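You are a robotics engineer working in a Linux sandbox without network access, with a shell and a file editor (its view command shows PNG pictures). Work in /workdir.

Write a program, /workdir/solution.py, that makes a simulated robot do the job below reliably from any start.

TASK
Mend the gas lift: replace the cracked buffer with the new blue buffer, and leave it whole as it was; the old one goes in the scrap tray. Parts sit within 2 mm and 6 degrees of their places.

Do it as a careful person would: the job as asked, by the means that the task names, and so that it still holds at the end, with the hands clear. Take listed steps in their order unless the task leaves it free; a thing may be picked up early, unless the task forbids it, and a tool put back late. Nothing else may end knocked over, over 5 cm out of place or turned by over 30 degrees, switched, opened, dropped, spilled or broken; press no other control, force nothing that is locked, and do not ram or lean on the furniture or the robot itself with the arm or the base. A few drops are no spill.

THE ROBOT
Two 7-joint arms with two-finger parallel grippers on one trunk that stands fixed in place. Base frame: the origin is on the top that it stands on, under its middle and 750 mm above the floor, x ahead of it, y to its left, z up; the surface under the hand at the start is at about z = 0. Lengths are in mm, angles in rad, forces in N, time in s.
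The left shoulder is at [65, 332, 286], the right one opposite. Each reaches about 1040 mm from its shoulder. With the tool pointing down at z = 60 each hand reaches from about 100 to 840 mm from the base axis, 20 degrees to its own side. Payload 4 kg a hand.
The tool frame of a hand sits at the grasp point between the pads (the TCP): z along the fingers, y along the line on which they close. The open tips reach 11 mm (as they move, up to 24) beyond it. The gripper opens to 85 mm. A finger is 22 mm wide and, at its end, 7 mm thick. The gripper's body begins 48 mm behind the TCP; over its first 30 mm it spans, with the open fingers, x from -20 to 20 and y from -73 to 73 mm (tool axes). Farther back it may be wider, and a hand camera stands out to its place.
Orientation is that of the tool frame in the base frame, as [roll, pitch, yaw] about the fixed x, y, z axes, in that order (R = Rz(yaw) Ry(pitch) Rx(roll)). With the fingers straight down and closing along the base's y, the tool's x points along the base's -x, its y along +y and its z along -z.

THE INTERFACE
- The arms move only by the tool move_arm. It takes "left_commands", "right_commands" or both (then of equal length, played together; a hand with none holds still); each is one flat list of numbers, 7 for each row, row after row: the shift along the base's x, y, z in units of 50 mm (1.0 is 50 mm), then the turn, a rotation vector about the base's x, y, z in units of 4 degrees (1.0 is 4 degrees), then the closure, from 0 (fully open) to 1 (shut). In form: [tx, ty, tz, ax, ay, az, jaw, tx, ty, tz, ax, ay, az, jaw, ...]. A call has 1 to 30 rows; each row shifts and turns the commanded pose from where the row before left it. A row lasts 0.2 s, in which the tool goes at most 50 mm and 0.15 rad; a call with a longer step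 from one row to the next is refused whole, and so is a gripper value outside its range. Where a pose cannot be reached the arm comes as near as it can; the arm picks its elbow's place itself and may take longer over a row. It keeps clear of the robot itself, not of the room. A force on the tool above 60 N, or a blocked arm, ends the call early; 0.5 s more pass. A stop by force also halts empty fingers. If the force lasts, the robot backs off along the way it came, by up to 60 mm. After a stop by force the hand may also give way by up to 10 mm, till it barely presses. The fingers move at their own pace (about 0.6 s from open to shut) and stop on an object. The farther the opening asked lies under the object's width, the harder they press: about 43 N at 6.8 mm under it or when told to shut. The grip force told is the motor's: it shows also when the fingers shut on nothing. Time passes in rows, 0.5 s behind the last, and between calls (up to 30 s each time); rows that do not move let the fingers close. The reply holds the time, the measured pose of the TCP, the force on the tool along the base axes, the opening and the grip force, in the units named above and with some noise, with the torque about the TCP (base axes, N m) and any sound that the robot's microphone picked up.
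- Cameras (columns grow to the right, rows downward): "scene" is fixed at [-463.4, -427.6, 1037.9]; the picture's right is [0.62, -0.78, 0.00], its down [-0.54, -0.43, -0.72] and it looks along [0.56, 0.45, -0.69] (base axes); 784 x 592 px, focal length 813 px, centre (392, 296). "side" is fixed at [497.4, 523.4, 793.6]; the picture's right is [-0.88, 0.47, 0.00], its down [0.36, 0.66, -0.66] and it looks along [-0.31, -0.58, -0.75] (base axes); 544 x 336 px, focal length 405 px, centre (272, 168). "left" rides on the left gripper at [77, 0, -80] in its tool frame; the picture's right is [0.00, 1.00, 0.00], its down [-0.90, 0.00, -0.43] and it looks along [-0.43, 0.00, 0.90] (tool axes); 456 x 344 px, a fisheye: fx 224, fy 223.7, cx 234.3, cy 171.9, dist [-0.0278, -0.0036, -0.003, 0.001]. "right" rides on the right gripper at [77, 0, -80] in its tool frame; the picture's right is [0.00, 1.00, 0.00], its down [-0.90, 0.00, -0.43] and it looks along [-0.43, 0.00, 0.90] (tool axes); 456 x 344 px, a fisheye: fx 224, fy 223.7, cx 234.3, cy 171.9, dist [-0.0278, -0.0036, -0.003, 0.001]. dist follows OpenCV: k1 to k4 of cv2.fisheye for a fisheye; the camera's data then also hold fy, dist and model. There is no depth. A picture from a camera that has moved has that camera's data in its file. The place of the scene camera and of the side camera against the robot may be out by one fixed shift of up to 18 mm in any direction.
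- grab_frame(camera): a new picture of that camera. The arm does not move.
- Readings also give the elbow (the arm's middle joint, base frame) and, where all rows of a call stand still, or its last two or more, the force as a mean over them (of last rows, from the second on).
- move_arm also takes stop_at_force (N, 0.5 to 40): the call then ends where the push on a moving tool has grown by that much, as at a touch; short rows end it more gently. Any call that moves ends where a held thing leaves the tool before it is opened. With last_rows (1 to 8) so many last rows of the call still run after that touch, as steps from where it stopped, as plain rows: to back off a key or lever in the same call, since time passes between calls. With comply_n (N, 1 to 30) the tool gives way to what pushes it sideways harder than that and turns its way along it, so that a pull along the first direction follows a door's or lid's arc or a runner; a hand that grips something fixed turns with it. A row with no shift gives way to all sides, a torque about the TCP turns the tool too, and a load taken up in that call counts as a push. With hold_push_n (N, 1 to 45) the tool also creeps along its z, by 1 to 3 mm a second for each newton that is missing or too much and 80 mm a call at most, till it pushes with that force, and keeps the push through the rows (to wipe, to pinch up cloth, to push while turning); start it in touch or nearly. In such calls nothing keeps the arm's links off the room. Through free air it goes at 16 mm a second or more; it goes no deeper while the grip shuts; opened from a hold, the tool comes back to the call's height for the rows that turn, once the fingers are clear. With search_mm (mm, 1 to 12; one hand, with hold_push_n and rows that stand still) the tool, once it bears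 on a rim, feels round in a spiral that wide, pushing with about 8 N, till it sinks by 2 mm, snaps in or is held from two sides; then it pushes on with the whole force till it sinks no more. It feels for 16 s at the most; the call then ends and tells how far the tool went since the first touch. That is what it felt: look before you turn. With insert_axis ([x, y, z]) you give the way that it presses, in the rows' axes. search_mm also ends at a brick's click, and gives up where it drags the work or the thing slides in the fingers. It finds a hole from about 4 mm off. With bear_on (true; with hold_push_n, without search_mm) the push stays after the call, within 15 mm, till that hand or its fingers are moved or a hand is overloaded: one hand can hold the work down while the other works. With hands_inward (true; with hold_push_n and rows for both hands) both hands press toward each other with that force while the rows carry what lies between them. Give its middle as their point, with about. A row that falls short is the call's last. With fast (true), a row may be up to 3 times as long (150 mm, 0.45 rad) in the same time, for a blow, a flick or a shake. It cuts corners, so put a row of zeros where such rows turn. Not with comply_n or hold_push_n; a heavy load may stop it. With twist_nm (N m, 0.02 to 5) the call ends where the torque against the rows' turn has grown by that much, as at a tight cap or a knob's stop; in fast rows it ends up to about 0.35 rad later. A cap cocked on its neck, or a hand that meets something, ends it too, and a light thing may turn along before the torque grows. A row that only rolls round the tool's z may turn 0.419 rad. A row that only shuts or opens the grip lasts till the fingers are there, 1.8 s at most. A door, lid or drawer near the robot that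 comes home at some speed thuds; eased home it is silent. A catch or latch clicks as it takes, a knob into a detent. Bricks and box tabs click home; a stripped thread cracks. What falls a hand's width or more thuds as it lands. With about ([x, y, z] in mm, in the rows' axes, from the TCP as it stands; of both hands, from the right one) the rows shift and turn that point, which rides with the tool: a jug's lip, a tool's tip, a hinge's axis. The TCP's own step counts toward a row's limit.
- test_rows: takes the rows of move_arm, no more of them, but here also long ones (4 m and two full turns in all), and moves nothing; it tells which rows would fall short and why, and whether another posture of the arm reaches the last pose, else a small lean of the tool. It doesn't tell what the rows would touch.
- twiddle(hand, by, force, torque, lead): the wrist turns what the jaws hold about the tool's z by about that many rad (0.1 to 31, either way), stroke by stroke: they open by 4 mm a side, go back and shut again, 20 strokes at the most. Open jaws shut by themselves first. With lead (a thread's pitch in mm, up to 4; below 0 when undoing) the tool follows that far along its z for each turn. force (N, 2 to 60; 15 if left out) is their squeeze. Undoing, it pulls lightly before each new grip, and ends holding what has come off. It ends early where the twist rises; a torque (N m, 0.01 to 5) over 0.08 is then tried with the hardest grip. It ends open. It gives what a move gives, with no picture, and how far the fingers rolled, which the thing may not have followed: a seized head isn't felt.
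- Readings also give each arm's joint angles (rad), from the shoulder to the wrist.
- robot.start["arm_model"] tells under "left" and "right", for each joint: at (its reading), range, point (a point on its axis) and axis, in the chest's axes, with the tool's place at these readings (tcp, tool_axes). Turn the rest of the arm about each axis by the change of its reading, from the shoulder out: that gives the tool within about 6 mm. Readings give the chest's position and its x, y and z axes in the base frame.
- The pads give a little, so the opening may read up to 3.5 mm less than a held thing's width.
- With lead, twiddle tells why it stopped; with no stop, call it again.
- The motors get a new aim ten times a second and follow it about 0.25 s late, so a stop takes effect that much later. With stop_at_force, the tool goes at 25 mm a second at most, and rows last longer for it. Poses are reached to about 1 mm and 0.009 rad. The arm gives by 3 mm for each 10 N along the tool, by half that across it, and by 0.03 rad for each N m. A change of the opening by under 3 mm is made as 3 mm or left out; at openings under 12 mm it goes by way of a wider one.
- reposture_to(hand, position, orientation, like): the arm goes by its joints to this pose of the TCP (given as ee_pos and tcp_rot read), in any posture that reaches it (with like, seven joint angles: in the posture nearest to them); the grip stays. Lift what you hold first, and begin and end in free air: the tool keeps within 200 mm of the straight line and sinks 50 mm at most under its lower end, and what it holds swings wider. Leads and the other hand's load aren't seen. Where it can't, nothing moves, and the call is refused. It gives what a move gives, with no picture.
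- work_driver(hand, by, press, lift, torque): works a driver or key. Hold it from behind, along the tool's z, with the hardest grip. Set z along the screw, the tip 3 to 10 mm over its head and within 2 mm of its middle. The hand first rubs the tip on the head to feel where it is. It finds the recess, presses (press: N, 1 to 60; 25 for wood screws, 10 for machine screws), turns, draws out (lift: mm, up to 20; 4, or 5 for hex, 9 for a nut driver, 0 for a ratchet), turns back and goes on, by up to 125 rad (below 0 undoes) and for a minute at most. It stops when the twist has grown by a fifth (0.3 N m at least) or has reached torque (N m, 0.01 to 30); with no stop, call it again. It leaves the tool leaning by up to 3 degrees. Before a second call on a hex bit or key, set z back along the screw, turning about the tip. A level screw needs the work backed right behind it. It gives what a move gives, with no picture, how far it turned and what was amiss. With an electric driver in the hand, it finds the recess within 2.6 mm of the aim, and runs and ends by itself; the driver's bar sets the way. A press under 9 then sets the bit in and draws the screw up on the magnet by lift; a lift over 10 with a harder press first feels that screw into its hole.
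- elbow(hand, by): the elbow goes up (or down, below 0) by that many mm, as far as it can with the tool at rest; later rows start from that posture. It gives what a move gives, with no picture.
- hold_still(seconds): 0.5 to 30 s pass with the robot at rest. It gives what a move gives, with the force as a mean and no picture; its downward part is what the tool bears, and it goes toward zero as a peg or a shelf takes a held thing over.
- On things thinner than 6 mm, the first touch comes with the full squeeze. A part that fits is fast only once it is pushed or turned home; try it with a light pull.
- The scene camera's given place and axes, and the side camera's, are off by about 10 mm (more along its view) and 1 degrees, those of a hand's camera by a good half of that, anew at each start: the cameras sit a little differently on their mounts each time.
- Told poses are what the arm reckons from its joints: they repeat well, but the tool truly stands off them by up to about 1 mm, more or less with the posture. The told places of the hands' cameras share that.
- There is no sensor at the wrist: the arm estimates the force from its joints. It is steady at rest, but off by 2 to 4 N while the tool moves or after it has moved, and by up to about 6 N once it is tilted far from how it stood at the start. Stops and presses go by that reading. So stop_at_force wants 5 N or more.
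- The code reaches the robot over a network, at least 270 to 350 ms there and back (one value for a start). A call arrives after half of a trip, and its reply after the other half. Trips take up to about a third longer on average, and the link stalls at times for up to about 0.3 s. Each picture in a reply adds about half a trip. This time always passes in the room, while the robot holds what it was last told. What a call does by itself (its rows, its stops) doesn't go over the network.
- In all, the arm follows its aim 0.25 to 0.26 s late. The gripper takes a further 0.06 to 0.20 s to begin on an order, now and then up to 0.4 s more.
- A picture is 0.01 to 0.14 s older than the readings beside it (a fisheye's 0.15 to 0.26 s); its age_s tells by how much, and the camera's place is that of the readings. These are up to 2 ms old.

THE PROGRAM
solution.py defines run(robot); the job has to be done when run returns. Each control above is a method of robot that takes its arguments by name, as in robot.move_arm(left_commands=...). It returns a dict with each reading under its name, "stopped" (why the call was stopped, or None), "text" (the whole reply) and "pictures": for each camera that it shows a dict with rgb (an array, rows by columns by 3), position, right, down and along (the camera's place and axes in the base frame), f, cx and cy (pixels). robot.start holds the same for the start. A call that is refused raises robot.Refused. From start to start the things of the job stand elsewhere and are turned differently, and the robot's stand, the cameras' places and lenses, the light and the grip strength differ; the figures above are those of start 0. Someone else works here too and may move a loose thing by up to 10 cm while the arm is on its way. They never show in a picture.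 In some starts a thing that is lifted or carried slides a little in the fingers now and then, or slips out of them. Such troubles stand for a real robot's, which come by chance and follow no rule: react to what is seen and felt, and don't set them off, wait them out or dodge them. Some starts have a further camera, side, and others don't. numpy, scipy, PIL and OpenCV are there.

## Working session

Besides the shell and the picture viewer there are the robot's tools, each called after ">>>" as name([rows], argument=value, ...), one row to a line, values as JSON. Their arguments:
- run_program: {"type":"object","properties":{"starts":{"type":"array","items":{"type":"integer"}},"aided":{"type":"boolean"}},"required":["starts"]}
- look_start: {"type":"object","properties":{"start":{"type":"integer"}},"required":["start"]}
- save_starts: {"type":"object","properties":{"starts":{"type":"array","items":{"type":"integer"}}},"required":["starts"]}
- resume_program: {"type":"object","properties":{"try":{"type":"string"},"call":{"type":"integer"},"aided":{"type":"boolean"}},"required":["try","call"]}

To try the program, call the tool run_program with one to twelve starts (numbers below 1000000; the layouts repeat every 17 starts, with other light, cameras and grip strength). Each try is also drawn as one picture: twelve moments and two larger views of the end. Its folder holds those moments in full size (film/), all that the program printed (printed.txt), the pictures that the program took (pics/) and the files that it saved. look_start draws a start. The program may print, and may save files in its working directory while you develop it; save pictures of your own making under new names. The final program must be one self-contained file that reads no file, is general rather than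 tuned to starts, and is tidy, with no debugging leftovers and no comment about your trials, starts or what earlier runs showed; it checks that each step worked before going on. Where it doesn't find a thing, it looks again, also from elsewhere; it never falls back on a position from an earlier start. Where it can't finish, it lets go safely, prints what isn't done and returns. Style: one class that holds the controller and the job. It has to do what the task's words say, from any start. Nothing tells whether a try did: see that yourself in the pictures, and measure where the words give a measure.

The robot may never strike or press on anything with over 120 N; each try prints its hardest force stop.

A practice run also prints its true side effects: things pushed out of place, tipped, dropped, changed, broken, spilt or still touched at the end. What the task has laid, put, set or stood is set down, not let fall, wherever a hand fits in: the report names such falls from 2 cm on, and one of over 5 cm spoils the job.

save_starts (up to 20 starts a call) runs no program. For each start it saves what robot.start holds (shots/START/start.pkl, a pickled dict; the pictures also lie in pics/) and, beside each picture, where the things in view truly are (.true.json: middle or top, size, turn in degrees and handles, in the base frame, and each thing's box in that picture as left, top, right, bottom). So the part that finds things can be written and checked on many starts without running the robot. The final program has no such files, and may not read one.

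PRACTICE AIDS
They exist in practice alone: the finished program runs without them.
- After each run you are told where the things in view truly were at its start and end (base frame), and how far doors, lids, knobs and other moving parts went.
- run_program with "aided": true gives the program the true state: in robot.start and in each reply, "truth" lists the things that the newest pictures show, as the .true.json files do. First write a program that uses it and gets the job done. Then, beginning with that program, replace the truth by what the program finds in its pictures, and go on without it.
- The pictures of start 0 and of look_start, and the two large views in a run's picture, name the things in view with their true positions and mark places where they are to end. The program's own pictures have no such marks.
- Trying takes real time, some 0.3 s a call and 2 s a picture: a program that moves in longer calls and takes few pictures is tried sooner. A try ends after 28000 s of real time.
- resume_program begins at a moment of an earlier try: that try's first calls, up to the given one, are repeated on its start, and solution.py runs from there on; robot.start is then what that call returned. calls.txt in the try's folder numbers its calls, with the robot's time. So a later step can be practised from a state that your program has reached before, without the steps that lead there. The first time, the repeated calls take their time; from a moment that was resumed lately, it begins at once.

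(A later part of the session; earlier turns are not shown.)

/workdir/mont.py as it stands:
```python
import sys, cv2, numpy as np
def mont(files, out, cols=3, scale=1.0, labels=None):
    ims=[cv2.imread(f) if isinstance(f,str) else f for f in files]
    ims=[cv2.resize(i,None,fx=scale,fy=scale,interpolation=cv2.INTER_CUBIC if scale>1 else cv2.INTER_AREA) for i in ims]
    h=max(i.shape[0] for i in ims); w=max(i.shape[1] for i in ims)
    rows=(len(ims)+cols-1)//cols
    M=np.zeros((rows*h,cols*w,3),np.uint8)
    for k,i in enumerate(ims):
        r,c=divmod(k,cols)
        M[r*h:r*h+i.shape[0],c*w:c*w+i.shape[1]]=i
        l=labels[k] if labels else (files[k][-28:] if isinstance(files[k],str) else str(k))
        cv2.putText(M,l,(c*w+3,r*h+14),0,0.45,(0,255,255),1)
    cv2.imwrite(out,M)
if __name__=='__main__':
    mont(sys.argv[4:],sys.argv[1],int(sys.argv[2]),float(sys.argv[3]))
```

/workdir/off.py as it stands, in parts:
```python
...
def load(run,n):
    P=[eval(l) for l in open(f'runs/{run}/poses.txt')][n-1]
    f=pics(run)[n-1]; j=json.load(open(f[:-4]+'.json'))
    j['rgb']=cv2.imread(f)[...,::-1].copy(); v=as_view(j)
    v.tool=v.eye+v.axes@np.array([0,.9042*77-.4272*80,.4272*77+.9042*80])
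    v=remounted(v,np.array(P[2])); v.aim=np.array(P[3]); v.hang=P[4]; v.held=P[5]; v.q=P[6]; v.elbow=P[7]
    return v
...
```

```bash
cd /workdir; sed -n 330,735p core.py
```

```text
        view = as_view(start['pictures'][hand])
        self.tool_in_camera = (start[f'{hand}_ee_pos'] - view.eye) @ view.axes

    def shoulder_of(self, hand):
        start = self.robot.start
        point = np.array(start['arm_model'][hand]['point'])
        return start['chest position'] + np.r_[point[0, :2], point[1, 2]] @ np.array(start['chest axes'])

    def rows(self, poses):
        rows, before, axes = [], self.aim, self.axes
        for pose in poses:
            turn = Rotation.from_matrix(tool_axes(pose) @ axes.T).as_rotvec()
            rows.append([*(pose - before)[:3] / 50, *np.degrees(turn) / 4, 1 - self.opening / FULL_OPENING])
            before, axes = pose, tool_axes(pose)
        return rows

    def command(self, rows):
        return {f'{self.hand}_commands': [float(value) for row in rows for value in row]}

    def reachable(self, poses):
        text = self.robot.test_rows(**self.command(self.rows(poses)))['text']
        if 'fall short' in text: self.dev('REFUSED', np.array(poses[-1]), len(poses), text[:420].replace('\n', ' / '))  #D
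        return 'fall short' not in text

    def steps(self, goals, stride, start=None):
        poses = [self.aim if start is None else start]
        for goal in goals:
            change = goal - poses[-1]
            count = int(np.ceil(max(np.linalg.norm(change[:3]) / stride, np.linalg.norm(change[3:]) / .13, 1e-6)))
            poses.extend(np.linspace(poses[-1], goal, count + 1)[1:])
        return poses[1:]

    def drive(self, rows, **options):
        self.reading = self.robot.move_arm(**self.command(rows), **options)
        self.dev_text()  #D
        for line in self.reading['text'].splitlines():
            if line.startswith('heard'):
                self.heard += re.findall('pop|snap|thud', line)

    def play(self, poses, **options):
        """Goes through the poses, one a row. Tells whether the arm was stopped on the way."""
        for first in range(0, len(poses), 30):
            chunk = poses[first:first + 30]
            self.drive(self.rows(chunk), **options)
            if self.reading['stopped']:
                self.aim = min(chunk, key=lambda pose: np.linalg.norm(pose[:3] - self.read('ee_pos'))).copy()
                self.follow_tool()
                self.aim[2] = self.read('ee_pos')[2]
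            else:
                self.aim, self.axes = chunk[-1].copy(), tool_axes(chunk[-1])
            self.check_grip()
            if self.reading['stopped']:
                return True
        return False

    def follow_tool(self):
        """Takes the measured pose as the commanded one where the two have parted."""
        place = np.array(self.read('ee_pos'))
        self.aim[:3] = np.where(abs(place - self.aim[:3]) > .8, place, self.aim[:3])
        measured, self.axes = Rotation.from_euler('xyz', self.read('tcp_rot')).as_matrix(), tool_axes(self.aim)
        if Rotation.from_matrix(measured @ self.axes.T).magnitude() > .015:
            self.axes = measured

    def check_grip(self):
        if self.held is not None and self.read('width') < self.opening + 1:
            part, self.held, self.hang = self.held, None, FINGER
            raise RuntimeError(f'the {part.name} slipped out of the fingers')

    def move(self, *goals, stride=35.):
        """A move through free air that ends at rest."""
        if self.play(self.steps(goals, stride) + [goals[-1]] * 3):
            raise RuntimeError(f"the arm was stopped: {self.reading['stopped']}")
        astray = np.linalg.norm(self.read('ee_pos') - self.aim[:3])
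        self.follow_tool()
        if astray > 4:
            raise RuntimeError('the arm did not get to where it was sent')

    def feel_down(self, lowest, expected):
        """Sinks till it touches, and tells whether it did. At an unexpected height a touch has to come twice."""
        last = np.inf
        while self.aim[2] > lowest + .6:
            heights = [self.aim[2]]
            while heights[-1] > lowest:
                close = any(z - 3 < heights[-1] < z + 7 for z in (*expected, last))
                heights.append(max(lowest, heights[-1] - (1. if close else 4.)))
            poses = [self.aim + (z - self.aim[2]) * RISE for z in heights[1:]]
            if not self.play(poses + poses[-1:], stop_at_force=7):
                break
            self.dev('touch', self.aim[2] - np.array(expected))  #D
            if any(abs(self.aim[2] - z) < 1 for z in (*expected, last)):
                return True
            last = self.aim[2]
        return False

    def press(self, force, **options):
        """Pushes straight down with a steady force."""
        self.drive(self.rows([self.aim] * (2 if options else 10)), hold_push_n=force, **options)
        self.aim[:3] = self.read('ee_pos')
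        self.axes = Rotation.from_euler('xyz', self.read('tcp_rot')).as_matrix()
        self.check_grip()

    def feel_in(self, force):
        """Feels round for the rod or peg under the held part, and pushes the part down it."""
        self.press(force, search_mm=4, insert_axis=[0, 0, -1])

    def set_jaws(self, *openings):
        self.drive([[0] * 6 + [1 - opening / FULL_OPENING] for opening in openings])
        self.opening = openings[-1]

    def route(self, start, goal, hang):
        """Up, across and down, as high as the things on the way need and the arm's length allows."""
        distance = np.linalg.norm((goal - start)[:2])
        if distance < 25 and abs(goal - start)[3:].max() < .2:
            return [goal]
        line, things = np.linspace(start, goal, 7), self.obstacles()
        near = np.linalg.norm(line[:, None, :2] - things[:, :2], axis=-1).min(0) < things[:, 2] + 125
        height = max(start[2], goal[2], CRUISE[0] * (distance > 200), *(things[near, 3] + hang + 20))
        for pose in line:
            pose[2] = min(height, CRUISE[1])
            while pose[2] > min(start[2], goal[2]) + 5 and self.overreach(pose) > 4:
                pose[2] -= 5
        return [*line, goal]

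    def can_travel(self, goal):
        return self.reachable(self.route(self.aim, goal, self.hang))

    def travel(self, goal):
        if not self.can_travel(goal):
            raise RuntimeError('a place is out of reach')
        self.move(*self.route(self.aim, goal, self.hang))

    # Choosing how to stand

    def wrist(self, pose):
        return pose[:3] - WRIST * tool_axes(pose)[:, 2] - self.shoulder

    def overreach(self, pose):
        """By about how far a pose lies outside the easy range of the elbow and of the wrist's bend."""
        wrist = self.wrist(pose)
        length = np.linalg.norm(wrist)
        cosine = (length ** 2 + FOREARM ** 2 - UPPER_ARM ** 2) / (2 * length * FOREARM)
        forearm_rise = np.arcsin(wrist[2] / length) - np.arccos(np.clip(cosine, -1, 1))
        bend = forearm_rise + pose[4] * np.cos(pose[3] - np.arctan2(wrist[1], wrist[0]))
        return max(REACH[0] - length, length - REACH[1], 200 * (bend - .38), 0)

    def obstacles(self):
        """Upright cylinders (x, y, radius, top) that the hand has to keep clear of."""
        things = [[*self.stand.pose[:2], 27, ROD_TOP + 4]] + [[*self.where(peg), 7, PEG_TOP] for peg in self.pegs]
        return np.array(things + [[*self.where(part.site), part.radius, part.site.z + part.height + 2]
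                                  for part in self.loose_parts()])

    def loose_parts(self):
        return [part for part in self.parts if part.site and not self.is_seat(part.site)]

    def strain(self, pose, rise, opening=0., obstacles=()):
        """A cost for working from a pose up to rise above it: zero if it is roomy and in easy reach."""
        wrist = self.wrist(pose)
        twist = pose[3] - np.arctan2(wrist[1], wrist[0]) - self.untwisted
        cost = .4 * max(self.overreach(pose), self.overreach(pose + rise * RISE)) + 20 * max(abs(twist) - 2.45, 0)
        if len(obstacles):
            fingers = [[x, side * (opening / 2 + y), z, radius] for x in (-6, 6) for side in (-1, 1)
                       for y, z, radius in ((0, 18, 7), (4, 18, 7), (8, 0, 10))]
            spheres = np.r_[HAND, fingers]
            centres = pose[:3] + spheres[:, :3] @ tool_axes(pose).T
            beside = np.linalg.norm(centres[:, None, :2] - obstacles[:, :2], axis=-1) - obstacles[:, 2]
            gaps = np.hypot(np.maximum(beside, 0), np.maximum(centres[:, 2:] - obstacles[:, 3], 0)) - spheres[:, 3:]
            cost += .5 * max(6 - gaps.min(), 0)
        return cost

    def grasp_pose(self, part, site, yaw, lean):
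        """The pose that holds a part at a site, the fingertips as low whatever the lean."""
        hang, ahead = part.hang + part.trim, 18 * np.sin(lean)
        if self.is_flat(part, site):
            hang, ahead = FINGER - .4, FINGER * np.sin(lean) - 8 * np.sign(lean)
        height = site.z + hang - FINGER * (1 - np.cos(lean)) + 11 * abs(np.sin(lean))
        return np.r_[self.where(site) + ahead * heading(yaw), height, yaw, lean]

    @staticmethod
    def lift_at(part, site):
        """How far the hand hovers above its grasp at a site."""
        return max(site.top - site.z, min(part.height, 10)) + HOVER

    @staticmethod
    def opening_for(part):
        return 2 * part.radius + max(11, .8 * part.radius)

    def grasps(self, part, site, lean):
        """(cost, pose) of the two best grasps at a site with this lean."""
        obstacles = self.obstacles()
        obstacles = obstacles[np.linalg.norm(obstacles[:, :2] - self.where(site), axis=1) > 6]
        choices = []
        for turn in np.radians(np.arange(-300, 301, 12)):
            pose = self.grasp_pose(part, site, self.work_yaw + turn, lean)
            strain = self.strain(pose, self.lift_at(part, site), self.opening_for(part), obstacles)
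            choices.append((strain + .5 * abs(turn), pose))
        return sorted(choices, key=lambda choice: choice[0])[:2]

    def plan(self, part, targets):
        """The target, and the poses at both ends, of the easiest way to bring a part to one of the targets."""
        if self.held:
            leans = [self.aim[4]]
        elif self.is_flat(part, part.site):
            leans = [FLAT_LEAN, -FLAT_LEAN]
        else:
            leans = [lean for lean in np.arange(-6, 7) * .075 if abs(lean) < part.lean + .01]
        plans = []
        for lean in sorted(leans, key=abs):
            if sum(plan[0] < 8 * abs(lean) for plan in plans) < 4:
                starts = [(0, None)] if self.held else self.grasps(part, part.site, lean)
                plans += [(first + second + 8 * abs(lean), target, start, end) for target in targets
                          for second, end in self.grasps(part, target, lean) for first, start in starts]
        for cost, target, start, end in sorted(plans, key=lambda plan: plan[0])[:25]:
            way = [self.aim]
            if not self.held:
                above = start + self.lift_at(part, part.site) * RISE
                way = [*self.route(self.aim, above, FINGER), start, above]
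            if self.reachable([*way, *self.route(way[-1], end + self.lift_at(part, target) * RISE, part.hang), end]):
                self.dev('plan', part.name, cost, start, end)  #D
                return target, start, end
        raise RuntimeError(f'there is no way to carry the {part.name}')

    # Seeing

    def look(self):
        view = as_view(self.robot.grab_frame(camera=self.hand)['pictures'][self.hand])
        self.dev_picture()  #D
        view.tool = view.eye + view.axes @ self.tool_in_camera
        return remounted(view, self.mount)

    def survey(self):
        """Finds the stand, the board and the tray roughly, from higher up if the first pictures don't do."""
        views = [as_view(self.robot.start['pictures'][name]) for name in ('left', 'right', 'scene')]
        for attempt in range(2):
            scores = {}
            for thing in (self.stand, self.board, self.tray):
                thing.pose, scores[thing.name] = find_square(views, thing)
            self.dev('survey', scores)  #D
            if min(scores.values()) > .45:
                return
            views = []
            for hand in ('left', 'right'):
                self.use_arm(hand)
                self.move(np.r_[self.shoulder[0] + 330, .6 * self.shoulder[1], 480, self.aim[3], 0])
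                views.append(self.look())
        raise RuntimeError(f'the {min(scores, key=scores.get)} was not found')

    def choose_arm(self):
        """Takes the arm with the most reach to spare, and puts the other one aside."""
        places = ((self.stand, 190, 0), (self.stand, 360, 0), (self.board, 40, 0), (self.tray, 35, 90))

        def spare(hand):
            lengths = [(np.linalg.norm(np.r_[thing.pose[:2], z + WRIST] - self.shoulder_of(hand)), allowance)
                       for thing, z, allowance in places]
            return min(min(length - REACH[0], REACH[1] - length) + allowance for length, allowance in lengths)

        idle, working = sorted(('left', 'right'), key=spare)
        self.dev('arm', working, spare(working), spare(idle))  #D
        pegs = self.board.pose[:2] + grid((0, 0), 60, 60).reshape(-1, 2)
        ends = np.r_[pegs, [self.stand.pose[:2], self.tray.pose[:2]]]
        self.use_arm(idle)
        self.fold_arm(np.linspace(self.shoulder_of(working)[:2], ends, 12).reshape(-1, 2))
        self.use_arm(working)

        def strain(yaw):
            return (3 * self.strain(np.r_[self.stand.pose[:2], 200, yaw, 0], 0) + .05 * abs(yaw - self.aim[3])
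                    + np.mean([self.strain(np.r_[xy, 40, yaw, 0], 0, 36, self.obstacles()) for xy in pegs]))

        self.work_yaw = min(self.aim[3] + np.arange(-3.2, 3.3, .1), key=strain)

    def fold_arm(self, busy):
        """Draws the hand in to its shoulder, and swings it no farther than it takes to leave busy places free."""
        away = self.aim[:2] - self.shoulder[:2]
        bearing = np.arctan2(away[1], away[0])

        def folded(swing):
            return np.r_[self.shoulder[:2] + 165 * heading(bearing + swing), 440, self.aim[3] + swing, 0]

        def cost(swing):
            return max(250 - np.linalg.norm(busy - folded(swing)[:2], axis=1).min(), 0) / 30 + abs(swing)

        for swing in sorted(np.sign(self.shoulder[1]) * np.arange(0, 2.5, .1), key=cost):
            way = [folded(part) for part in np.linspace(0, swing, 6)]
            if self.reachable(way):
                self.dev('fold', swing, cost(swing), way[-1])  #D
                self.move(*way)
                return

    def calibrate(self):
        """Finds how the camera truly sits on the hand, by looking at the stand and the board from all sides."""
        away = self.stand.pose[:2] - self.shoulder[:2]
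        inward = np.sign(np.arctan2(away[1], away[0]) + self.untwisted - self.work_yaw)
        views = []
        for turn, ahead, z in ((0, 30, 340), (1, 40, 290), (2, 0, 265), (2, 65, 250), (1, 0, 265), (0, 65, 250),
                               (0, 0, 265)):
            yaw = self.work_yaw + inward * turn
            goal = np.r_[self.stand.pose[:2] + ahead * heading(yaw), z, yaw, 0]
            if self.can_travel(goal):
                self.travel(goal)
                views.append(self.look())
                if len(views) == 1:
                    self.stand.pose = find_square(views, self.stand)[0]
        if len(views) < 4:
            raise RuntimeError('the stand is out of reach')
        self.stand.pose, self.board.pose = (find_square(views, thing)[0] for thing in (self.stand, self.board))

        def outlines(values):
            lines = []
            for view in (remounted(view, values[:6]) for view in views):
                lines += [slab_outline(view, values[6:9], self.stand.half, self.stand.top),
                          slab_outline(view, values[9:12], values[12:14], self.board.top),
                          round_outline(view, values[6:8] + values[14:], cap.radius, cap.seat, cap.seat + 13.5)]
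            return lines

        cap = self.cap
        fields = [tinted(view, tint) for view in views for tint in (self.stand.tint, self.board.tint, (1, -1, 0))]
        guess = np.r_[np.zeros(6), self.stand.pose, self.board.pose, self.board.half, 0, 0]
        spread = [6] * 3 + [.012] * 3 + [10, 10, .1] * 2 + [3, 3, 1, 1]
        values, share = fit_outlines(fields, outlines, guess, spread, (20, 14, 10, 6, 3, 2))
        self.dev('calibration', len(views), share, values[:3], 1000 * values[3:6], values[6:])  #D
        if share < .5:
            raise RuntimeError('the stand and the board could not be measured')
        self.mount, self.stand.pose, self.board.pose, self.board.half = np.split(values[:14], [6, 9, 12])
        self.views = [remounted(view, self.mount) for view in views]
        self.track(self.stand, self.views[-1])
        rod = fit_outlines(fields[-1:], lambda xy: [round_outline(self.views[-1], xy, cap.radius, cap.seat,
                                                                  cap.seat + 13.5)], values[6:8], [3, 3], (4, 2))[0]
        self.rod = self.site(self.stand, rod, ROD_TOP)
        self.dev('rod offset', self.rod.spot)  #D
        for part in (*self.covering, self.old_buffer):
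            part.site = self.seat(part)
        face = self.tube.face[1:] + at_height(rod, self.tube.seat)
        neutral = np.median([sample(tinted(view, np.eye(3)), project(view, face)) for view in self.views], (0, 1, 2))
        self.white = neutral / neutral.mean()
        self.dev('white', neutral)  #D

    def track(self, thing, view):
        """Updates the pose of the stand, the board or the tray from a view. Tells whether it was seen."""
        if thing is self.tray:
            pose, score = find_square([view], thing)
            self.dev('track tray', pose, score)  #D
            if score > .55:
                thing.pose = pose
            return score > .55
        field, guess = tinted(view, thing.tint), thing.pose
        for attempt in range(2):
            pose, share = fit_outlines([field], lambda pose: [slab_outline(view, pose, thing.half, thing.top)],
                                       guess, [10, 10, .1], (10, 5, 2))
            self.dev('track', thing.name, pose - thing.pose, share)  #D
            if share > .4:
                thing.pose = pose
                return True
            guess = find_square([view], thing)[0]
            guess[2] += np.round((thing.pose[2] - guess[2]) / (np.pi / 2)) * np.pi / 2
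        return False

    def overlook(self, xy, z):
        """A view down on a place, from a pose within easy reach near it."""
        choices = [np.r_[cell, z, self.work_yaw + turn, 0] for cell in grid(xy, 120, 20).reshape(-1, 2)
                   for turn in (0, -.6, .6)]

        def cost(pose):
            off_centre = np.linalg.norm(pose[:2] - 15 * heading(pose[3]) - xy)
            return self.strain(pose, 0, 40, self.obstacles()) + off_centre / 40 + abs(pose[3] - self.work_yaw)

        for pose in sorted(choices, key=cost)[:40:4]:
            if self.can_travel(pose):
                self.travel(pose)
                return self.look()
        raise RuntimeError('a place to look at is out of reach')

    def map_board(self):
        """Finds the pegs and the new buffer."""
        view = self.overlook(self.board.pose[:2], 130)
        self.views.append(view)
        if not self.track(self.board, view):
            raise RuntimeError('the peg board was not found')
        rims = [(7, 0, False), (7, PEG_SEAT - BOARD_TOP, True), (3, PEG_TOP - BOARD_TOP - 1, True)]
        cells = self.board.pose[:2] + grid((0, 0), 84, 1.5).reshape(-1, 2) @ spin(self.board.pose[2]).T
        scores = rim_scores(view, at_height(cells, BOARD_TOP), rims)
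        for _ in range(8):
            xy, score = match_rims(view, cells[scores.argmax()], BOARD_TOP, rims, 1.5)
            scores[np.linalg.norm(cells - xy, axis=1) < 20] = -1
            blue = colour_map([view], 'blue', at_height(grid(xy, 4, 2), PEG_SEAT)).mean()
            self.dev('peg', self.site(self.board, xy, 0).spot, score, blue)  #D
            if score > .24 and blue < .3:
                self.pegs.append(self.site(self.board, xy, PEG_SEAT, PEG_TOP, True))
        self.new_buffer.site = self.spot(self.new_buffer, view)

    def ground(self, xy):
        """The site on whatever lies under a point: the board, the stand's plate, the tray or the table."""
        for base, z, top in ((self.board, BOARD_TOP, 0), (self.stand, self.stand.top, 0),
                             (self.tray, TRAY_FLOOR, TRAY_RIM)):
            if (abs((xy - base.pose[:2]) @ spin(base.pose[2])) < base.half).all():
                return self.site(base, xy, z, top)
        return self.site(None, xy, 0.)

    def bare_table(self, cells):
        """Which cells of a grid showed the bare table top in any of the first views."""
        return np.max([colour_map([view], 'green', at_height(cells, 0)) for view in self.views], 0) > .5

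    def match(self, part, xy, z, view, span):
        """The best place near xy for a part, and how well its rims match there; zero if the colour is wrong."""
        xy, score = match_rims(view, xy, z, part.rims, span)
        share = sample(coloured(view, part.colour, self.white), project(view, part.face + at_height(xy, z)),
                       cv2.INTER_LINEAR).mean()
        self.last_match = score, share  #D
```

```bash
cd /workdir; for s in 0 1 10 12 13 15 8 2 3 4 5 16; do echo "== $s"; grep -n "MISHAP\|REFUSED\|heard\|END" runs/026_start$s/log.txt | cut -c1-150 | head -30; done
```

```text
== 0
24:67 p9 TEXT heard: pop
50:157 p16 TEXT heard: thud
65:214 p21 TEXT heard: thud
67:214 p21 MISHAP the upper washer slipped out of the fingers 22.80 [314.20 96.40 260.30 -0.30 0.15]
113:272 p33 MISHAP the upper washer was not found 40.80 [473.86 -30.20 260.00 -0.30 0.00]
158:332 p45 MISHAP the upper washer was not found 58.80 [497.48 49.29 260.00 -0.30 0.00]
186:371 p53 MISHAP the upper washer is not where it was 36.80 [103.94 3.54 54.97 -0.30 0.15]
231:434 p65 MISHAP the upper washer was not found 54.80 [430.24 195.24 260.00 -0.30 0.00]
268:498 p74 MISHAP the upper washer did not go down to its place 25.20 [248.44 -83.03 37.00 -0.30 -0.15]
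277:516 p77 MISHAP the upper washer did not go down to its place 25.20 [251.39 -83.80 37.00 -0.30 -0.15]
286:534 p80 MISHAP the upper washer did not go down to its place 25.20 [251.10 -83.62 37.00 -0.30 -0.15]
295:552 p83 MISHAP the upper washer did not go down to its place 25.20 [251.43 -84.10 37.00 -0.30 -0.15]
296:552 p84 END
== 1
20:49 p8 REFUSED [198.71 -354.40 35.50 -0.00 0.00] 19 left hand would fall short: row 17, 18, 19 (row 17: the arm would meet the other arm; short by 5
25:68 p9 TEXT heard: pop
51:158 p16 TEXT heard: thud
65:208 p21 MISHAP the upper washer slipped out of the fingers 22.00 [161.20 -103.80 27.30 -0.21 0.15]
81:232 p26 MISHAP the upper washer is not where it was 37.30 [158.40 -108.12 54.97 -0.21 0.15]
123:352 p37 MISHAP the upper washer did not go down to its place 25.20 [328.90 -289.80 43.40 -0.00 0.15]
124:356 p38 MISHAP the arm did not get to where it was sent 25.20 [327.90 -287.40 163.80 -0.00 0.15]
136:388 p41 MISHAP the upper washer did not go down to its place 25.20 [332.70 -289.60 43.30 -0.00 0.15]
137:392 p42 MISHAP the arm did not get to where it was sent 25.20 [332.70 -288.60 159.00 -0.00 0.15]
150:408 p45 MISHAP the upper washer did not go down to its place 25.20 [334.50 -289.80 43.20 -0.00 0.15]
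162:441 p48 MISHAP the upper washer did not go down to its place 25.20 [334.60 -290.50 43.30 -0.00 0.15]
163:444 p49 MISHAP the arm did not get to where it was sent 25.20 [334.60 -288.80 153.90 -0.00 0.15]
164:444 p50 END
== 10
24:72 p9 TEXT heard: pop
51:171 p16 TEXT heard: thud
72:258 p22 MISHAP the upper washer did not go down to its place 25.20 [354.40 -230.30 43.10 0.00 0.15]
73:264 p23 MISHAP the arm did not get to where it was sent 25.20 [352.00 -228.70 253.80 0.00 0.15]
85:296 p26 MISHAP the upper washer did not go down to its place 25.20 [354.70 -229.80 43.20 0.00 0.15]
86:302 p27 MISHAP the arm did not get to where it was sent 25.20 [353.80 -226.90 254.10 0.00 0.15]
98:334 p30 MISHAP the upper washer did not go down to its place 25.20 [355.60 -228.70 43.20 0.00 0.15]
99:340 p31 MISHAP the arm did not get to where it was sent 25.20 [354.40 -226.30 254.10 0.00 0.15]
112:374 p34 MISHAP the upper washer did not go down to its place 25.20 [358.10 -228.70 43.30 0.00 0.15]
113:380 p35 MISHAP the arm did not get to where it was sent 25.20 [356.60 -226.20 254.60 0.00 0.15]
125:412 p38 MISHAP the upper washer did not go down to its place 25.20 [358.30 -227.40 43.10 0.00 0.15]
126:412 p39 END
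== 12
24:66 p9 TEXT heard: pop
51:162 p16 TEXT heard: thud
65:206 p21 MISHAP the upper washer was not gripped 22.10 [392.27 -645.43 24.10 0.90 0.15]
73:227 p24 MISHAP the upper washer was not gripped 21.60 [393.57 -646.38 24.10 0.90 0.15]
79:239 p27 MISHAP the upper washer is not where it was 37.50 [393.57 -646.38 54.97 0.90 0.15]
92:266 p31 MISHAP the upper washer slipped out of the fingers 22.70 [338.06 -613.20 30.40 0.90 0.15]
104:291 p35 MISHAP the upper washer was not gripped 22.40 [338.81 -613.59 21.97 0.90 0.15]
112:313 p38 MISHAP the upper washer slipped out of the fingers 22.40 [339.76 -614.74 29.50 0.90 0.15]
125:338 p42 MISHAP the upper washer slipped out of the fingers 20.70 [340.91 -615.99 27.20 0.90 0.15]
137:362 p46 MISHAP the upper washer was not gripped 20.70 [341.15 -616.29 21.97 0.90 0.15]
145:382 p49 MISHAP the upper washer was not gripped 21.30 [343.20 -617.99 24.10 0.90 0.15]
146:382 p50 END
== 13
24:72 p9 TEXT heard: pop
40:121 p13 MISHAP the top washer did not go down to its place 25.00 [238.49 73.20 33.50 -2.40 0.00]
49:139 p16 MISHAP the top washer did not go down to its place 25.00 [239.08 74.30 33.50 -2.40 0.00]
58:156 p19 MISHAP the top washer did not go down to its place 25.00 [239.73 75.17 33.50 -2.40 0.00]
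67:174 p22 MISHAP the top washer did not go down to its place 25.00 [240.24 75.63 33.50 -2.40 0.00]
76:192 p25 MISHAP the top washer did not go down to its place 25.00 [240.84 76.74 33.50 -2.40 0.00]
87:212 p29 MISHAP the top washer is not where it was put 37.10 [242.75 78.77 73.70 -2.40 0.00]
118:285 p37 TEXT heard: thud
133:339 p42 TEXT heard: thud
135:339 p42 MISHAP the upper washer slipped out of the fingers 20.50 [272.10 127.29 127.70 -2.40 0.15]
153:368 p47 MISHAP something is in the way of the upper washer 37.10 [253.80 189.50 32.90 -3.45 -0.15]
161:385 p50 MISHAP something is in the way of the upper washer 37.10 [256.05 190.65 33.00 -3.45 -0.15]
167:398 p53 MISHAP the upper washer is not where it was 37.10 [256.42 191.49 54.97 -3.66 -0.15]
185:430 p58 MISHAP something is in the way of the upper washer 37.10 [258.50 191.65 33.30 -3.66 -0.15]
191:442 p61 MISHAP the upper washer is not where it was 37.10 [257.26 191.65 54.97 -3.66 -0.15]
211:475 p67 MISHAP the upper washer is not where it was 37.10 [257.08 191.50 54.97 -3.45 -0.15]
227:502 p72 MISHAP the upper washer is not where it was 37.10 [256.90 191.54 54.97 -3.66 -0.15]
238:524 p76 MISHAP the upper washer is not where it was 37.80 [256.40 191.79 54.97 -3.66 -0.15]
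239:524 p77 END
== 15
24:70 p9 TEXT heard: pop
51:168 p16 TEXT heard: thud
65:224 p21 TEXT heard: thud
67:224 p21 MISHAP the upper washer slipped out of the fingers 22.40 [352.10 -142.25 167.80 -0.30 0.15]
89:259 p27 MISHAP something is in the way of the upper washer 37.20 [409.05 -15.46 29.90 -0.30 0.15]
97:278 p30 MISHAP something is in the way of the upper washer 37.20 [409.25 -15.66 29.70 -0.30 0.15]
105:297 p33 MISHAP something is in the way of the upper washer 37.20 [409.05 -15.66 30.00 -0.30 0.15]
113:316 p36 MISHAP something is in the way of the upper washer 37.20 [409.25 -15.66 29.50 -0.30 0.15]
121:334 p39 MISHAP something is in the way of the upper washer 37.20 [409.25 -15.66 29.80 -0.30 0.15]
129:353 p42 MISHAP something is in the way of the upper washer 37.20 [408.85 -15.66 29.90 -0.30 0.15]
137:371 p45 MISHAP something is in the way of the upper washer 37.20 [409.25 -15.66 29.70 -0.30 0.15]
145:390 p48 MISHAP something is in the way of the upper washer 37.20 [409.25 -14.30 30.10 -0.30 0.15]
146:390 p49 END
== 8
24:68 p9 TEXT heard: pop
50:163 p16 TEXT heard: thud
53:165 p17 REFUSED [48.21 170.93 127.00 -0.20 0.00] 12 right hand would fall short: row 9, 10, 11, 12 (row 9: the arm would meet the other arm; short 
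65:216 p21 MISHAP the upper washer slipped out of the fingers 22.50 [182.10 130.60 29.40 -0.20 0.15]
76:233 p25 MISHAP the upper washer is not where it was 37.50 [181.44 129.91 54.97 -0.20 0.15]
96:300 p30 MISHAP the arm did not get to where it was sent 36.80 [288.80 -31.80 74.40 -0.20 0.15]
122:376 p38 REFUSED [206.00 288.00 32.00 -0.20 0.00] 19 right hand would fall short: row 18, 19 (row 18: the arm would meet the other arm; short by 14
123:376 p38 REFUSED [206.00 288.00 32.00 -0.20 0.00] 19 right hand would fall short: row 18, 19 (row 18: the arm would meet the other arm; short by 14
124:376 p38 REFUSED [206.00 288.00 32.00 -0.41 0.00] 19 right hand would fall short: row 18, 19 (row 18: the arm would meet the other arm; short by 14
125:376 p38 REFUSED [206.00 288.00 32.00 -0.41 0.00] 19 right hand would fall short: row 18, 19 (row 18: the arm would meet the other arm; short by 14
126:376 p38 MISHAP there is no way to carry the cracked buffer 37.20 [358.77 -31.41 72.30 -0.20 0.00]
130:386 p40 REFUSED [214.00 284.00 32.00 -0.20 0.00] 19 right hand would fall short: row 18, 19 (row 18: the arm would meet the other arm; short by 13
131:386 p40 REFUSED [214.00 284.00 32.00 -0.20 0.00] 19 right hand would fall short: row 18, 19 (row 18: the arm would meet the other arm; short by 13
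132:386 p40 REFUSED [214.00 284.00 32.00 -0.41 0.00] 19 right hand would fall short: row 18, 19 (row 18: the arm would meet the other arm; short by 13
133:386 p40 REFUSED [214.00 284.00 32.00 -0.41 0.00] 19 right hand would fall short: row 18, 19 (row 18: the arm would meet the other arm; short by 13
134:386 p40 MISHAP there is no way to carry the cracked buffer 55.20 [358.77 -31.41 260.00 -0.20 0.00]
138:392 p42 REFUSED [214.00 284.00 32.00 -0.20 0.00] 19 right hand would fall short: row 18, 19 (row 18: the arm would meet the other arm; short by 13
139:392 p42 REFUSED [214.00 284.00 32.00 -0.20 0.00] 19 right hand would fall short: row 18, 19 (row 18: the arm would meet the other arm; short by 13
140:392 p42 REFUSED [214.00 284.00 32.00 -0.41 0.00] 19 right hand would fall short: row 18, 19 (row 18: the arm would meet the other arm; short by 13
141:392 p42 REFUSED [214.00 284.00 32.00 -0.41 0.00] 19 right hand would fall short: row 18, 19 (row 18: the arm would meet the other arm; short by 13
142:392 p42 MISHAP there is no way to carry the cracked buffer 73.20 [358.77 -31.41 260.00 -0.20 0.00]
146:399 p44 REFUSED [214.00 284.00 32.00 -0.20 0.00] 19 right hand would fall short: row 18, 19 (row 18: the arm would meet the other arm; short by 13
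147:399 p44 REFUSED [214.00 284.00 32.00 -0.20 0.00] 19 right hand would fall short: row 18, 19 (row 18: the arm would meet the other arm; short by 13
148:399 p44 REFUSED [214.00 284.00 32.00 -0.41 0.00] 19 right hand would fall short: row 18, 19 (row 18: the arm would meet the other arm; short by 13
149:399 p44 REFUSED [214.00 284.00 32.00 -0.41 0.00] 19 right hand would fall short: row 18, 19 (row 18: the arm would meet the other arm; short by 13
150:399 p44 MISHAP there is no way to carry the cracked buffer 85.20 [358.77 -31.41 260.00 -0.20 0.00]
154:405 p46 REFUSED [214.00 284.00 32.00 -0.20 0.00] 19 right hand would fall short: row 18, 19 (row 18: the arm would meet the other arm; short by 13
155:405 p46 REFUSED [214.00 284.00 32.00 -0.20 0.00] 19 right hand would fall short: row 18, 19 (row 18: the arm would meet the other arm; short by 13
156:405 p46 REFUSED [214.00 284.00 32.00 -0.41 0.00] 19 right hand would fall short: row 18, 19 (row 18: the arm would meet the other arm; short by 13
157:405 p46 REFUSED [214.00 284.00 32.00 -0.41 0.00] 19 right hand would fall short: row 18, 19 (row 18: the arm would meet the other arm; short by 13
== 2
24:71 p9 TEXT heard: pop
55:179 p18 MISHAP the upper washer is not where it was 36.80 [224.76 288.79 257.30 -2.20 0.00]
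157:524 p46 MISHAP the upper washer has slid in the fingers 25.90 [224.29 286.60 258.06 -2.20 0.07]
215:702 p61 TEXT heard: snap
220:709 p62 END
== 3
24:66 p9 TEXT heard: pop
51:158 p16 TEXT heard: thud
72:247 p22 MISHAP the arm did not get to where it was sent 36.80 [353.20 -287.20 71.30 0.00 0.15]
187:628 p53 MISHAP the arm did not get to where it was sent 30.80 [242.60 -92.40 260.60 0.00 0.00]
203:688 p58 MISHAP the arm did not get to where it was sent 30.80 [240.30 -93.10 258.30 0.00 0.00]
218:733 p63 TEXT heard: snap
223:740 p64 END
== 4
24:67 p9 TEXT heard: pop
50:159 p16 TEXT heard: thud
186:609 p52 TEXT heard: snap
191:616 p53 END
== 5
24:71 p9 TEXT heard: pop
51:170 p16 TEXT heard: thud
66:224 p21 MISHAP the upper washer was not gripped 22.50 [354.13 118.06 21.97 -0.20 0.15]
67:232 p22 MISHAP the arm did not get to where it was sent 40.30 [354.13 120.10 264.00 -0.20 0.15]
75:251 p25 MISHAP the upper washer slipped out of the fingers 20.40 [354.13 120.86 30.00 -0.20 0.15]
88:277 p29 MISHAP the upper washer slipped out of the fingers 20.40 [353.90 122.81 33.30 -0.20 0.15]
101:304 p33 MISHAP the upper washer slipped out of the fingers 22.90 [354.33 126.47 28.50 -0.20 0.15]
233:744 p68 MISHAP the cap has slid in the fingers 19.10 [179.20 118.79 263.50 -0.20 0.00]
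255:805 p74 TEXT heard: snap
260:812 p75 END
== 16
24:66 p9 TEXT heard: pop
175:578 p49 TEXT heard: snap
180:585 p50 END
```

```bash
cd /workdir; cat off.py job.py; head -60 runs/026_start4/log.txt | cut -c1-170; ls runs/026_start4 runs/026_start4/pics | head -30
```

```text
import glob, json, importlib.util, numpy as np, cv2, ast
from mont import mont
np.set_printoptions(precision=2, suppress=True, linewidth=200)
from core import *
def pics(run):
    F=sorted(f for f in glob.glob(f'runs/{run}/pics/*.png') if not f.split('/')[-1].startswith('000'))
    return F
def load(run,n):
    P=[eval(l) for l in open(f'runs/{run}/poses.txt')][n-1]
    f=pics(run)[n-1]; j=json.load(open(f[:-4]+'.json'))
    j['rgb']=cv2.imread(f)[...,::-1].copy(); v=as_view(j)
    v.tool=v.eye+v.axes@np.array([0,.9042*77-.4272*80,.4272*77+.9042*80])
    v=remounted(v,np.array(P[2])); v.aim=np.array(P[3]); v.hang=P[4]; v.held=P[5]; v.q=P[6]; v.elbow=P[7]
    return v
def crop(v,X,half=45,k=4,pts=None):
    im=cv2.resize(v.rgb[...,::-1],None,fx=k,fy=k,interpolation=cv2.INTER_CUBIC)
    if pts is not None:
        for a in project(v,pts): cv2.circle(im,tuple(((a+.5)*k-.5).round().astype(int)),1,(255,0,255),-1)
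    im=cv2.copyMakeBorder(im,*[half*k]*4,cv2.BORDER_CONSTANT)
    x,y=(project(v,np.array(X,float))*k).astype(int); return im[max(y,0):y+2*half*k,max(x,0):x+2*half*k].copy()
def circ(xy,z,rims,n=32):
    return np.concatenate([at_height(np.array(xy)+r*heading(np.linspace(0,2*np.pi,n,endpoint=False)),z+h) for r,h,_ in rims])
import sys,re,time; sys.path.insert(0,'/workdir')
from off import *
def job(run):
    j=GasLiftRepair(SimpleNamespace(start={})); j.dev=lambda *a:None
    L=open(f'runs/{run}/log.txt').read()
    c=np.array(re.search(r'calibration.*\[(.*)\]\n',L).group(1).split(),float)
    j.stand.pose,j.board.pose,j.board.half=c[:3],c[3:6],c[6:8]; j.tray.pose=np.array([0,0,0.]); j.rod=j.site(j.stand,c[:2],209)
    V=[load(run,n) for n in range(1,8)]; m=eval(open(f'runs/{run}/poses.txt').readlines()[8])[2]; V=[remounted(v,np.array(m)) for v in V]
    face=j.tube.face[1:]+at_height(c[:2],65)
    neutral=np.median([sample(tinted(v,np.eye(3)),project(v,face)) for v in V],(0,1,2)); j.white=neutral/neutral.mean()
    return j,L
if __name__=='__main__':
  for run,ns in (('020_start12',(65,69,72,75)),('019_start0',(36,33)),('016_start0',(34,))):
    j,L=job(run); print(run,j.white)
    for n in ns:
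        v=load(run,n)
        for p in j.parts:
            out=[]; t=time.time()
            for k,xy in enumerate(find_circles(v,p.radius,5+p.rims[0][1])):
                g=j.ground(xy); xy2,sc=match_rims(v,xy,g.z,p.rims,7.5); sh=j.colour_share(p,xy2,g.z,v)
                if sc>.15 and sh>.3: out.append('#%d (%.0f %.0f) %.2f %.2f'%(k,*xy2,sc,sh))
            print(n,p.name,'|',' | '.join(out))
0 p0 survey stand 0.87 peg board 0.91 scrap tray 0.93
0 p0 arm right 90.25 -94.12
0 p0 fold 0.00 0.00 [172.18 208.98 440.00 -0.00 0.00]
41 p7 calibration 7 0.92 [2.99 -1.58 -8.92] [5.22 10.54 -5.25] [389.19 -166.89 1.00 484.56 -348.98 0.79 100.08 94.60 0.23 -0.31]
41 p7 track stand [-0.08 -0.11 0.00] 0.80
41 p7 rod offset [-0.22 -0.23]
41 p7 white [34.76 34.69 33.70]
49 p8 track peg board [-0.22 -0.82 -0.00] 1.00
49 p8 peg [59.86 -0.14] 0.41 0.00
49 p8 peg [-5.03 59.97] 0.44 0.00
49 p8 peg [-4.89 -0.11] 0.44 0.00
49 p8 peg [-54.43 -41.26] 0.30 0.59
49 p8 peg [-5.03 -59.96] 0.41 0.00
49 p8 peg [60.39 59.82] 0.29 0.00
49 p8 peg [-60.78 -1.22] 0.19 0.00
49 p8 peg [85.24 83.17] 0.15 0.00
49 p8 spot new buffer [0.63 0.00 0.00 0.00 0.00]
49 p8 sight new buffer 9.00 [0.20 -0.20] 0.63 0.99
49 p8 sites [399.52 -364.10 569.22 -363.79 441.97 -378.16] 0.00
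49 p8 plan cap 0.00 [389.18 -167.31 225.50 1.20 0.00] [399.52 -364.10 35.50 1.20 0.00]
55 p9 track stand [0.12 0.09 -0.00] 0.82
55 p9 sight cap seat [-0.55 -0.75] 0.47 1.00
63 p9 grip cap 19.60 27.30 [0.6, -0.4, -0.1] [0.20 -0.08 0.30]
67 p9 TEXT heard: pop
67 p9 lifted [-0.4, 0.9, 0.0] [-0.00 -0.38 0.00]
74 p10 track peg board [0.11 0.42 -0.00] 0.76
74 p10 in hand cap -1.94 0.86 0.28 0.90 19.60
79 p10 touch [0.30]
84 p11 track peg board [-0.01 0.07 0.00] 0.80
84 p11 sight cap 9.00 [1.10 1.50] 0.57 0.96
84 p11 plan top washer 0.00 [389.30 -167.22 216.50 1.20 0.00] [526.82 -307.04 38.50 1.20 0.00]
89 p12 track stand [0.10 -0.02 -0.00] 0.82
89 p12 sight top washer seat [-0.20 0.00] 0.62 1.00
97 p12 grip top washer 25.20 26.30 [0.0, 1.1, 0.8] [0.40 0.34 0.10]
100 p12 lifted [0.1, 1.7, -0.8] [0.70 0.54 -0.50]
106 p13 track peg board [-0.22 -0.77 -0.00] 0.86
106 p13 in hand top washer -0.59 -0.01 0.29 0.93 25.20
112 p13 touch [-6.70 0.30]
112 p13 down True 0.30 -6.70 [-1.0, 1.2, 1.4]
117 p14 track peg board [-0.17 -0.35 0.00] 0.90
117 p14 sight top washer 18.00 [0.35 1.10] 0.32 1.00
117 p14 sites [289.33 -466.93 349.33 -506.93 309.33 -286.93] 0.95
117 p14 plan tube 0.00 [389.40 -167.24 192.00 1.20 0.00] [289.33 -466.93 127.00 1.20 0.00]
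123 p15 track stand [-0.15 -0.08 -0.00] 0.85
123 p15 sight tube seat [-0.40 0.40] 0.61 1.00
139 p15 grip tube 48.80 26.50 [0.6, -0.4, 0.3] [0.45 0.52 -0.20]
141 p15 lifted [0.5, 0.5, -2.9] [0.15 0.82 0.10]
151 p16 in hand tube -0.19 -0.07 0.35 1.00 48.40
156 p16 touch [0.70]
159 p16 TEXT heard: thud
161 p17 sight tube 0.00 [0.75 1.10] 0.58 1.00
161 p17 sites [409.18 -527.01 309.18 -287.01 689.18 -287.01] 1.99
161 p17 plan tube 0.00 [290.08 -465.83 127.00 1.20 0.00] [409.18 -527.01 127.00 1.20 0.00]
164 p18 sight tube 0.00 [0.00 0.00] 0.59 1.00
172 p18 grip tube 48.40 24.90 [0.0, 0.0, -0.4] [0.02 -0.67 0.40]
175 p18 lifted [1.0, 1.2, -4.3] [-0.68 -0.37 0.10]
180 p19 in hand tube 0.00 0.00 0.39 1.00 48.40
186 p19 touch [0.50]
191 p20 sight tube 0.00 [0.55 0.00] 0.55 1.00
191 p20 plan upper washer 1.20 [287.74 -471.04 24.97 1.20 0.15] [439.08 -309.05 39.67 1.20 0.15]
runs/026_start4:
calls.txt
film
film.png
log.txt
pics
poses.txt
printed.txt
solution.py

runs/026_start4/pics:
000_left.json
000_left.png
000_right.json
000_right.png
000_scene.json
000_scene.png
000_side.json
000_side.png
008_right.json
008_right.png
013_right.json
013_right.png
018_right.json
018_right.png
022_right.json
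022_right.png
027_right.json
027_right.png
032_right.json
```

```bash
cd /workdir; cat > v/a.py <<'E'
import sys; sys.path.insert(0,'/workdir')
from off import *
v=load('026_start4',8)
a=cv2.resize(v.rgb[...,::-1],None,fx=2.5,fy=2.5,interpolation=cv2.INTER_CUBIC)
cv2.imwrite('v/a.png',a)
E
python3 v/a.py; grep -n "" runs/026_start4/calls.txt | sed -n 60,110p | cut -c1-140; ls shots | head; python3 -c "
import json,glob
f=sorted(glob.glob('shots/4/pics/*scene*.true.json'))
print(f); 
for t in json.load(open(f[0])): print(t)
" | cut -c1-400
```

```text
60:60 101.8 s move_arm
61:61 102.2 s test_rows
62:62 106.2 s move_arm
63:63 106.6 s grab_frame
64:64 107.9 s move_arm
65:65 112.5 s move_arm
66:66 115.0 s move_arm
67:67 117.0 s move_arm
68:68 117.4 s grab_frame
69:69 118.2 s test_rows
70:70 118.5 s test_rows
71:71 123.1 s move_arm
72:72 123.5 s grab_frame
73:73 124.7 s move_arm
74:74 131.6 s move_arm
75:75 135.5 s move_arm
76:76 138.9 s move_arm
77:77 141.4 s move_arm
78:78 145.4 s move_arm
79:79 145.8 s test_rows
80:80 151.1 s move_arm
81:81 151.4 s grab_frame
82:82 152.7 s move_arm
83:83 156.4 s move_arm
84:84 158.8 s move_arm
85:85 161.2 s move_arm
86:86 161.5 s grab_frame
87:87 162.3 s test_rows
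88:88 162.8 s test_rows
89:89 164.4 s move_arm
90:90 164.8 s grab_frame
91:91 166.0 s move_arm
92:92 168.8 s move_arm
93:93 172.5 s move_arm
94:94 175.0 s move_arm
95:95 176.8 s move_arm
96:96 177.2 s test_rows
97:97 180.2 s move_arm
98:98 180.5 s grab_frame
99:99 181.8 s move_arm
100:100 185.9 s move_arm
101:101 188.6 s move_arm
102:102 190.8 s move_arm
103:103 191.2 s grab_frame
104:104 191.9 s test_rows
105:105 192.3 s test_rows
106:106 195.9 s move_arm
107:107 196.3 s grab_frame
108:108 197.5 s move_arm
109:109 201.1 s move_arm
110:110 204.1 s move_arm
0
1
10
11
12
13
14
15
16
2
['shots/4/pics/000_scene.true.json']
time_s
things
```

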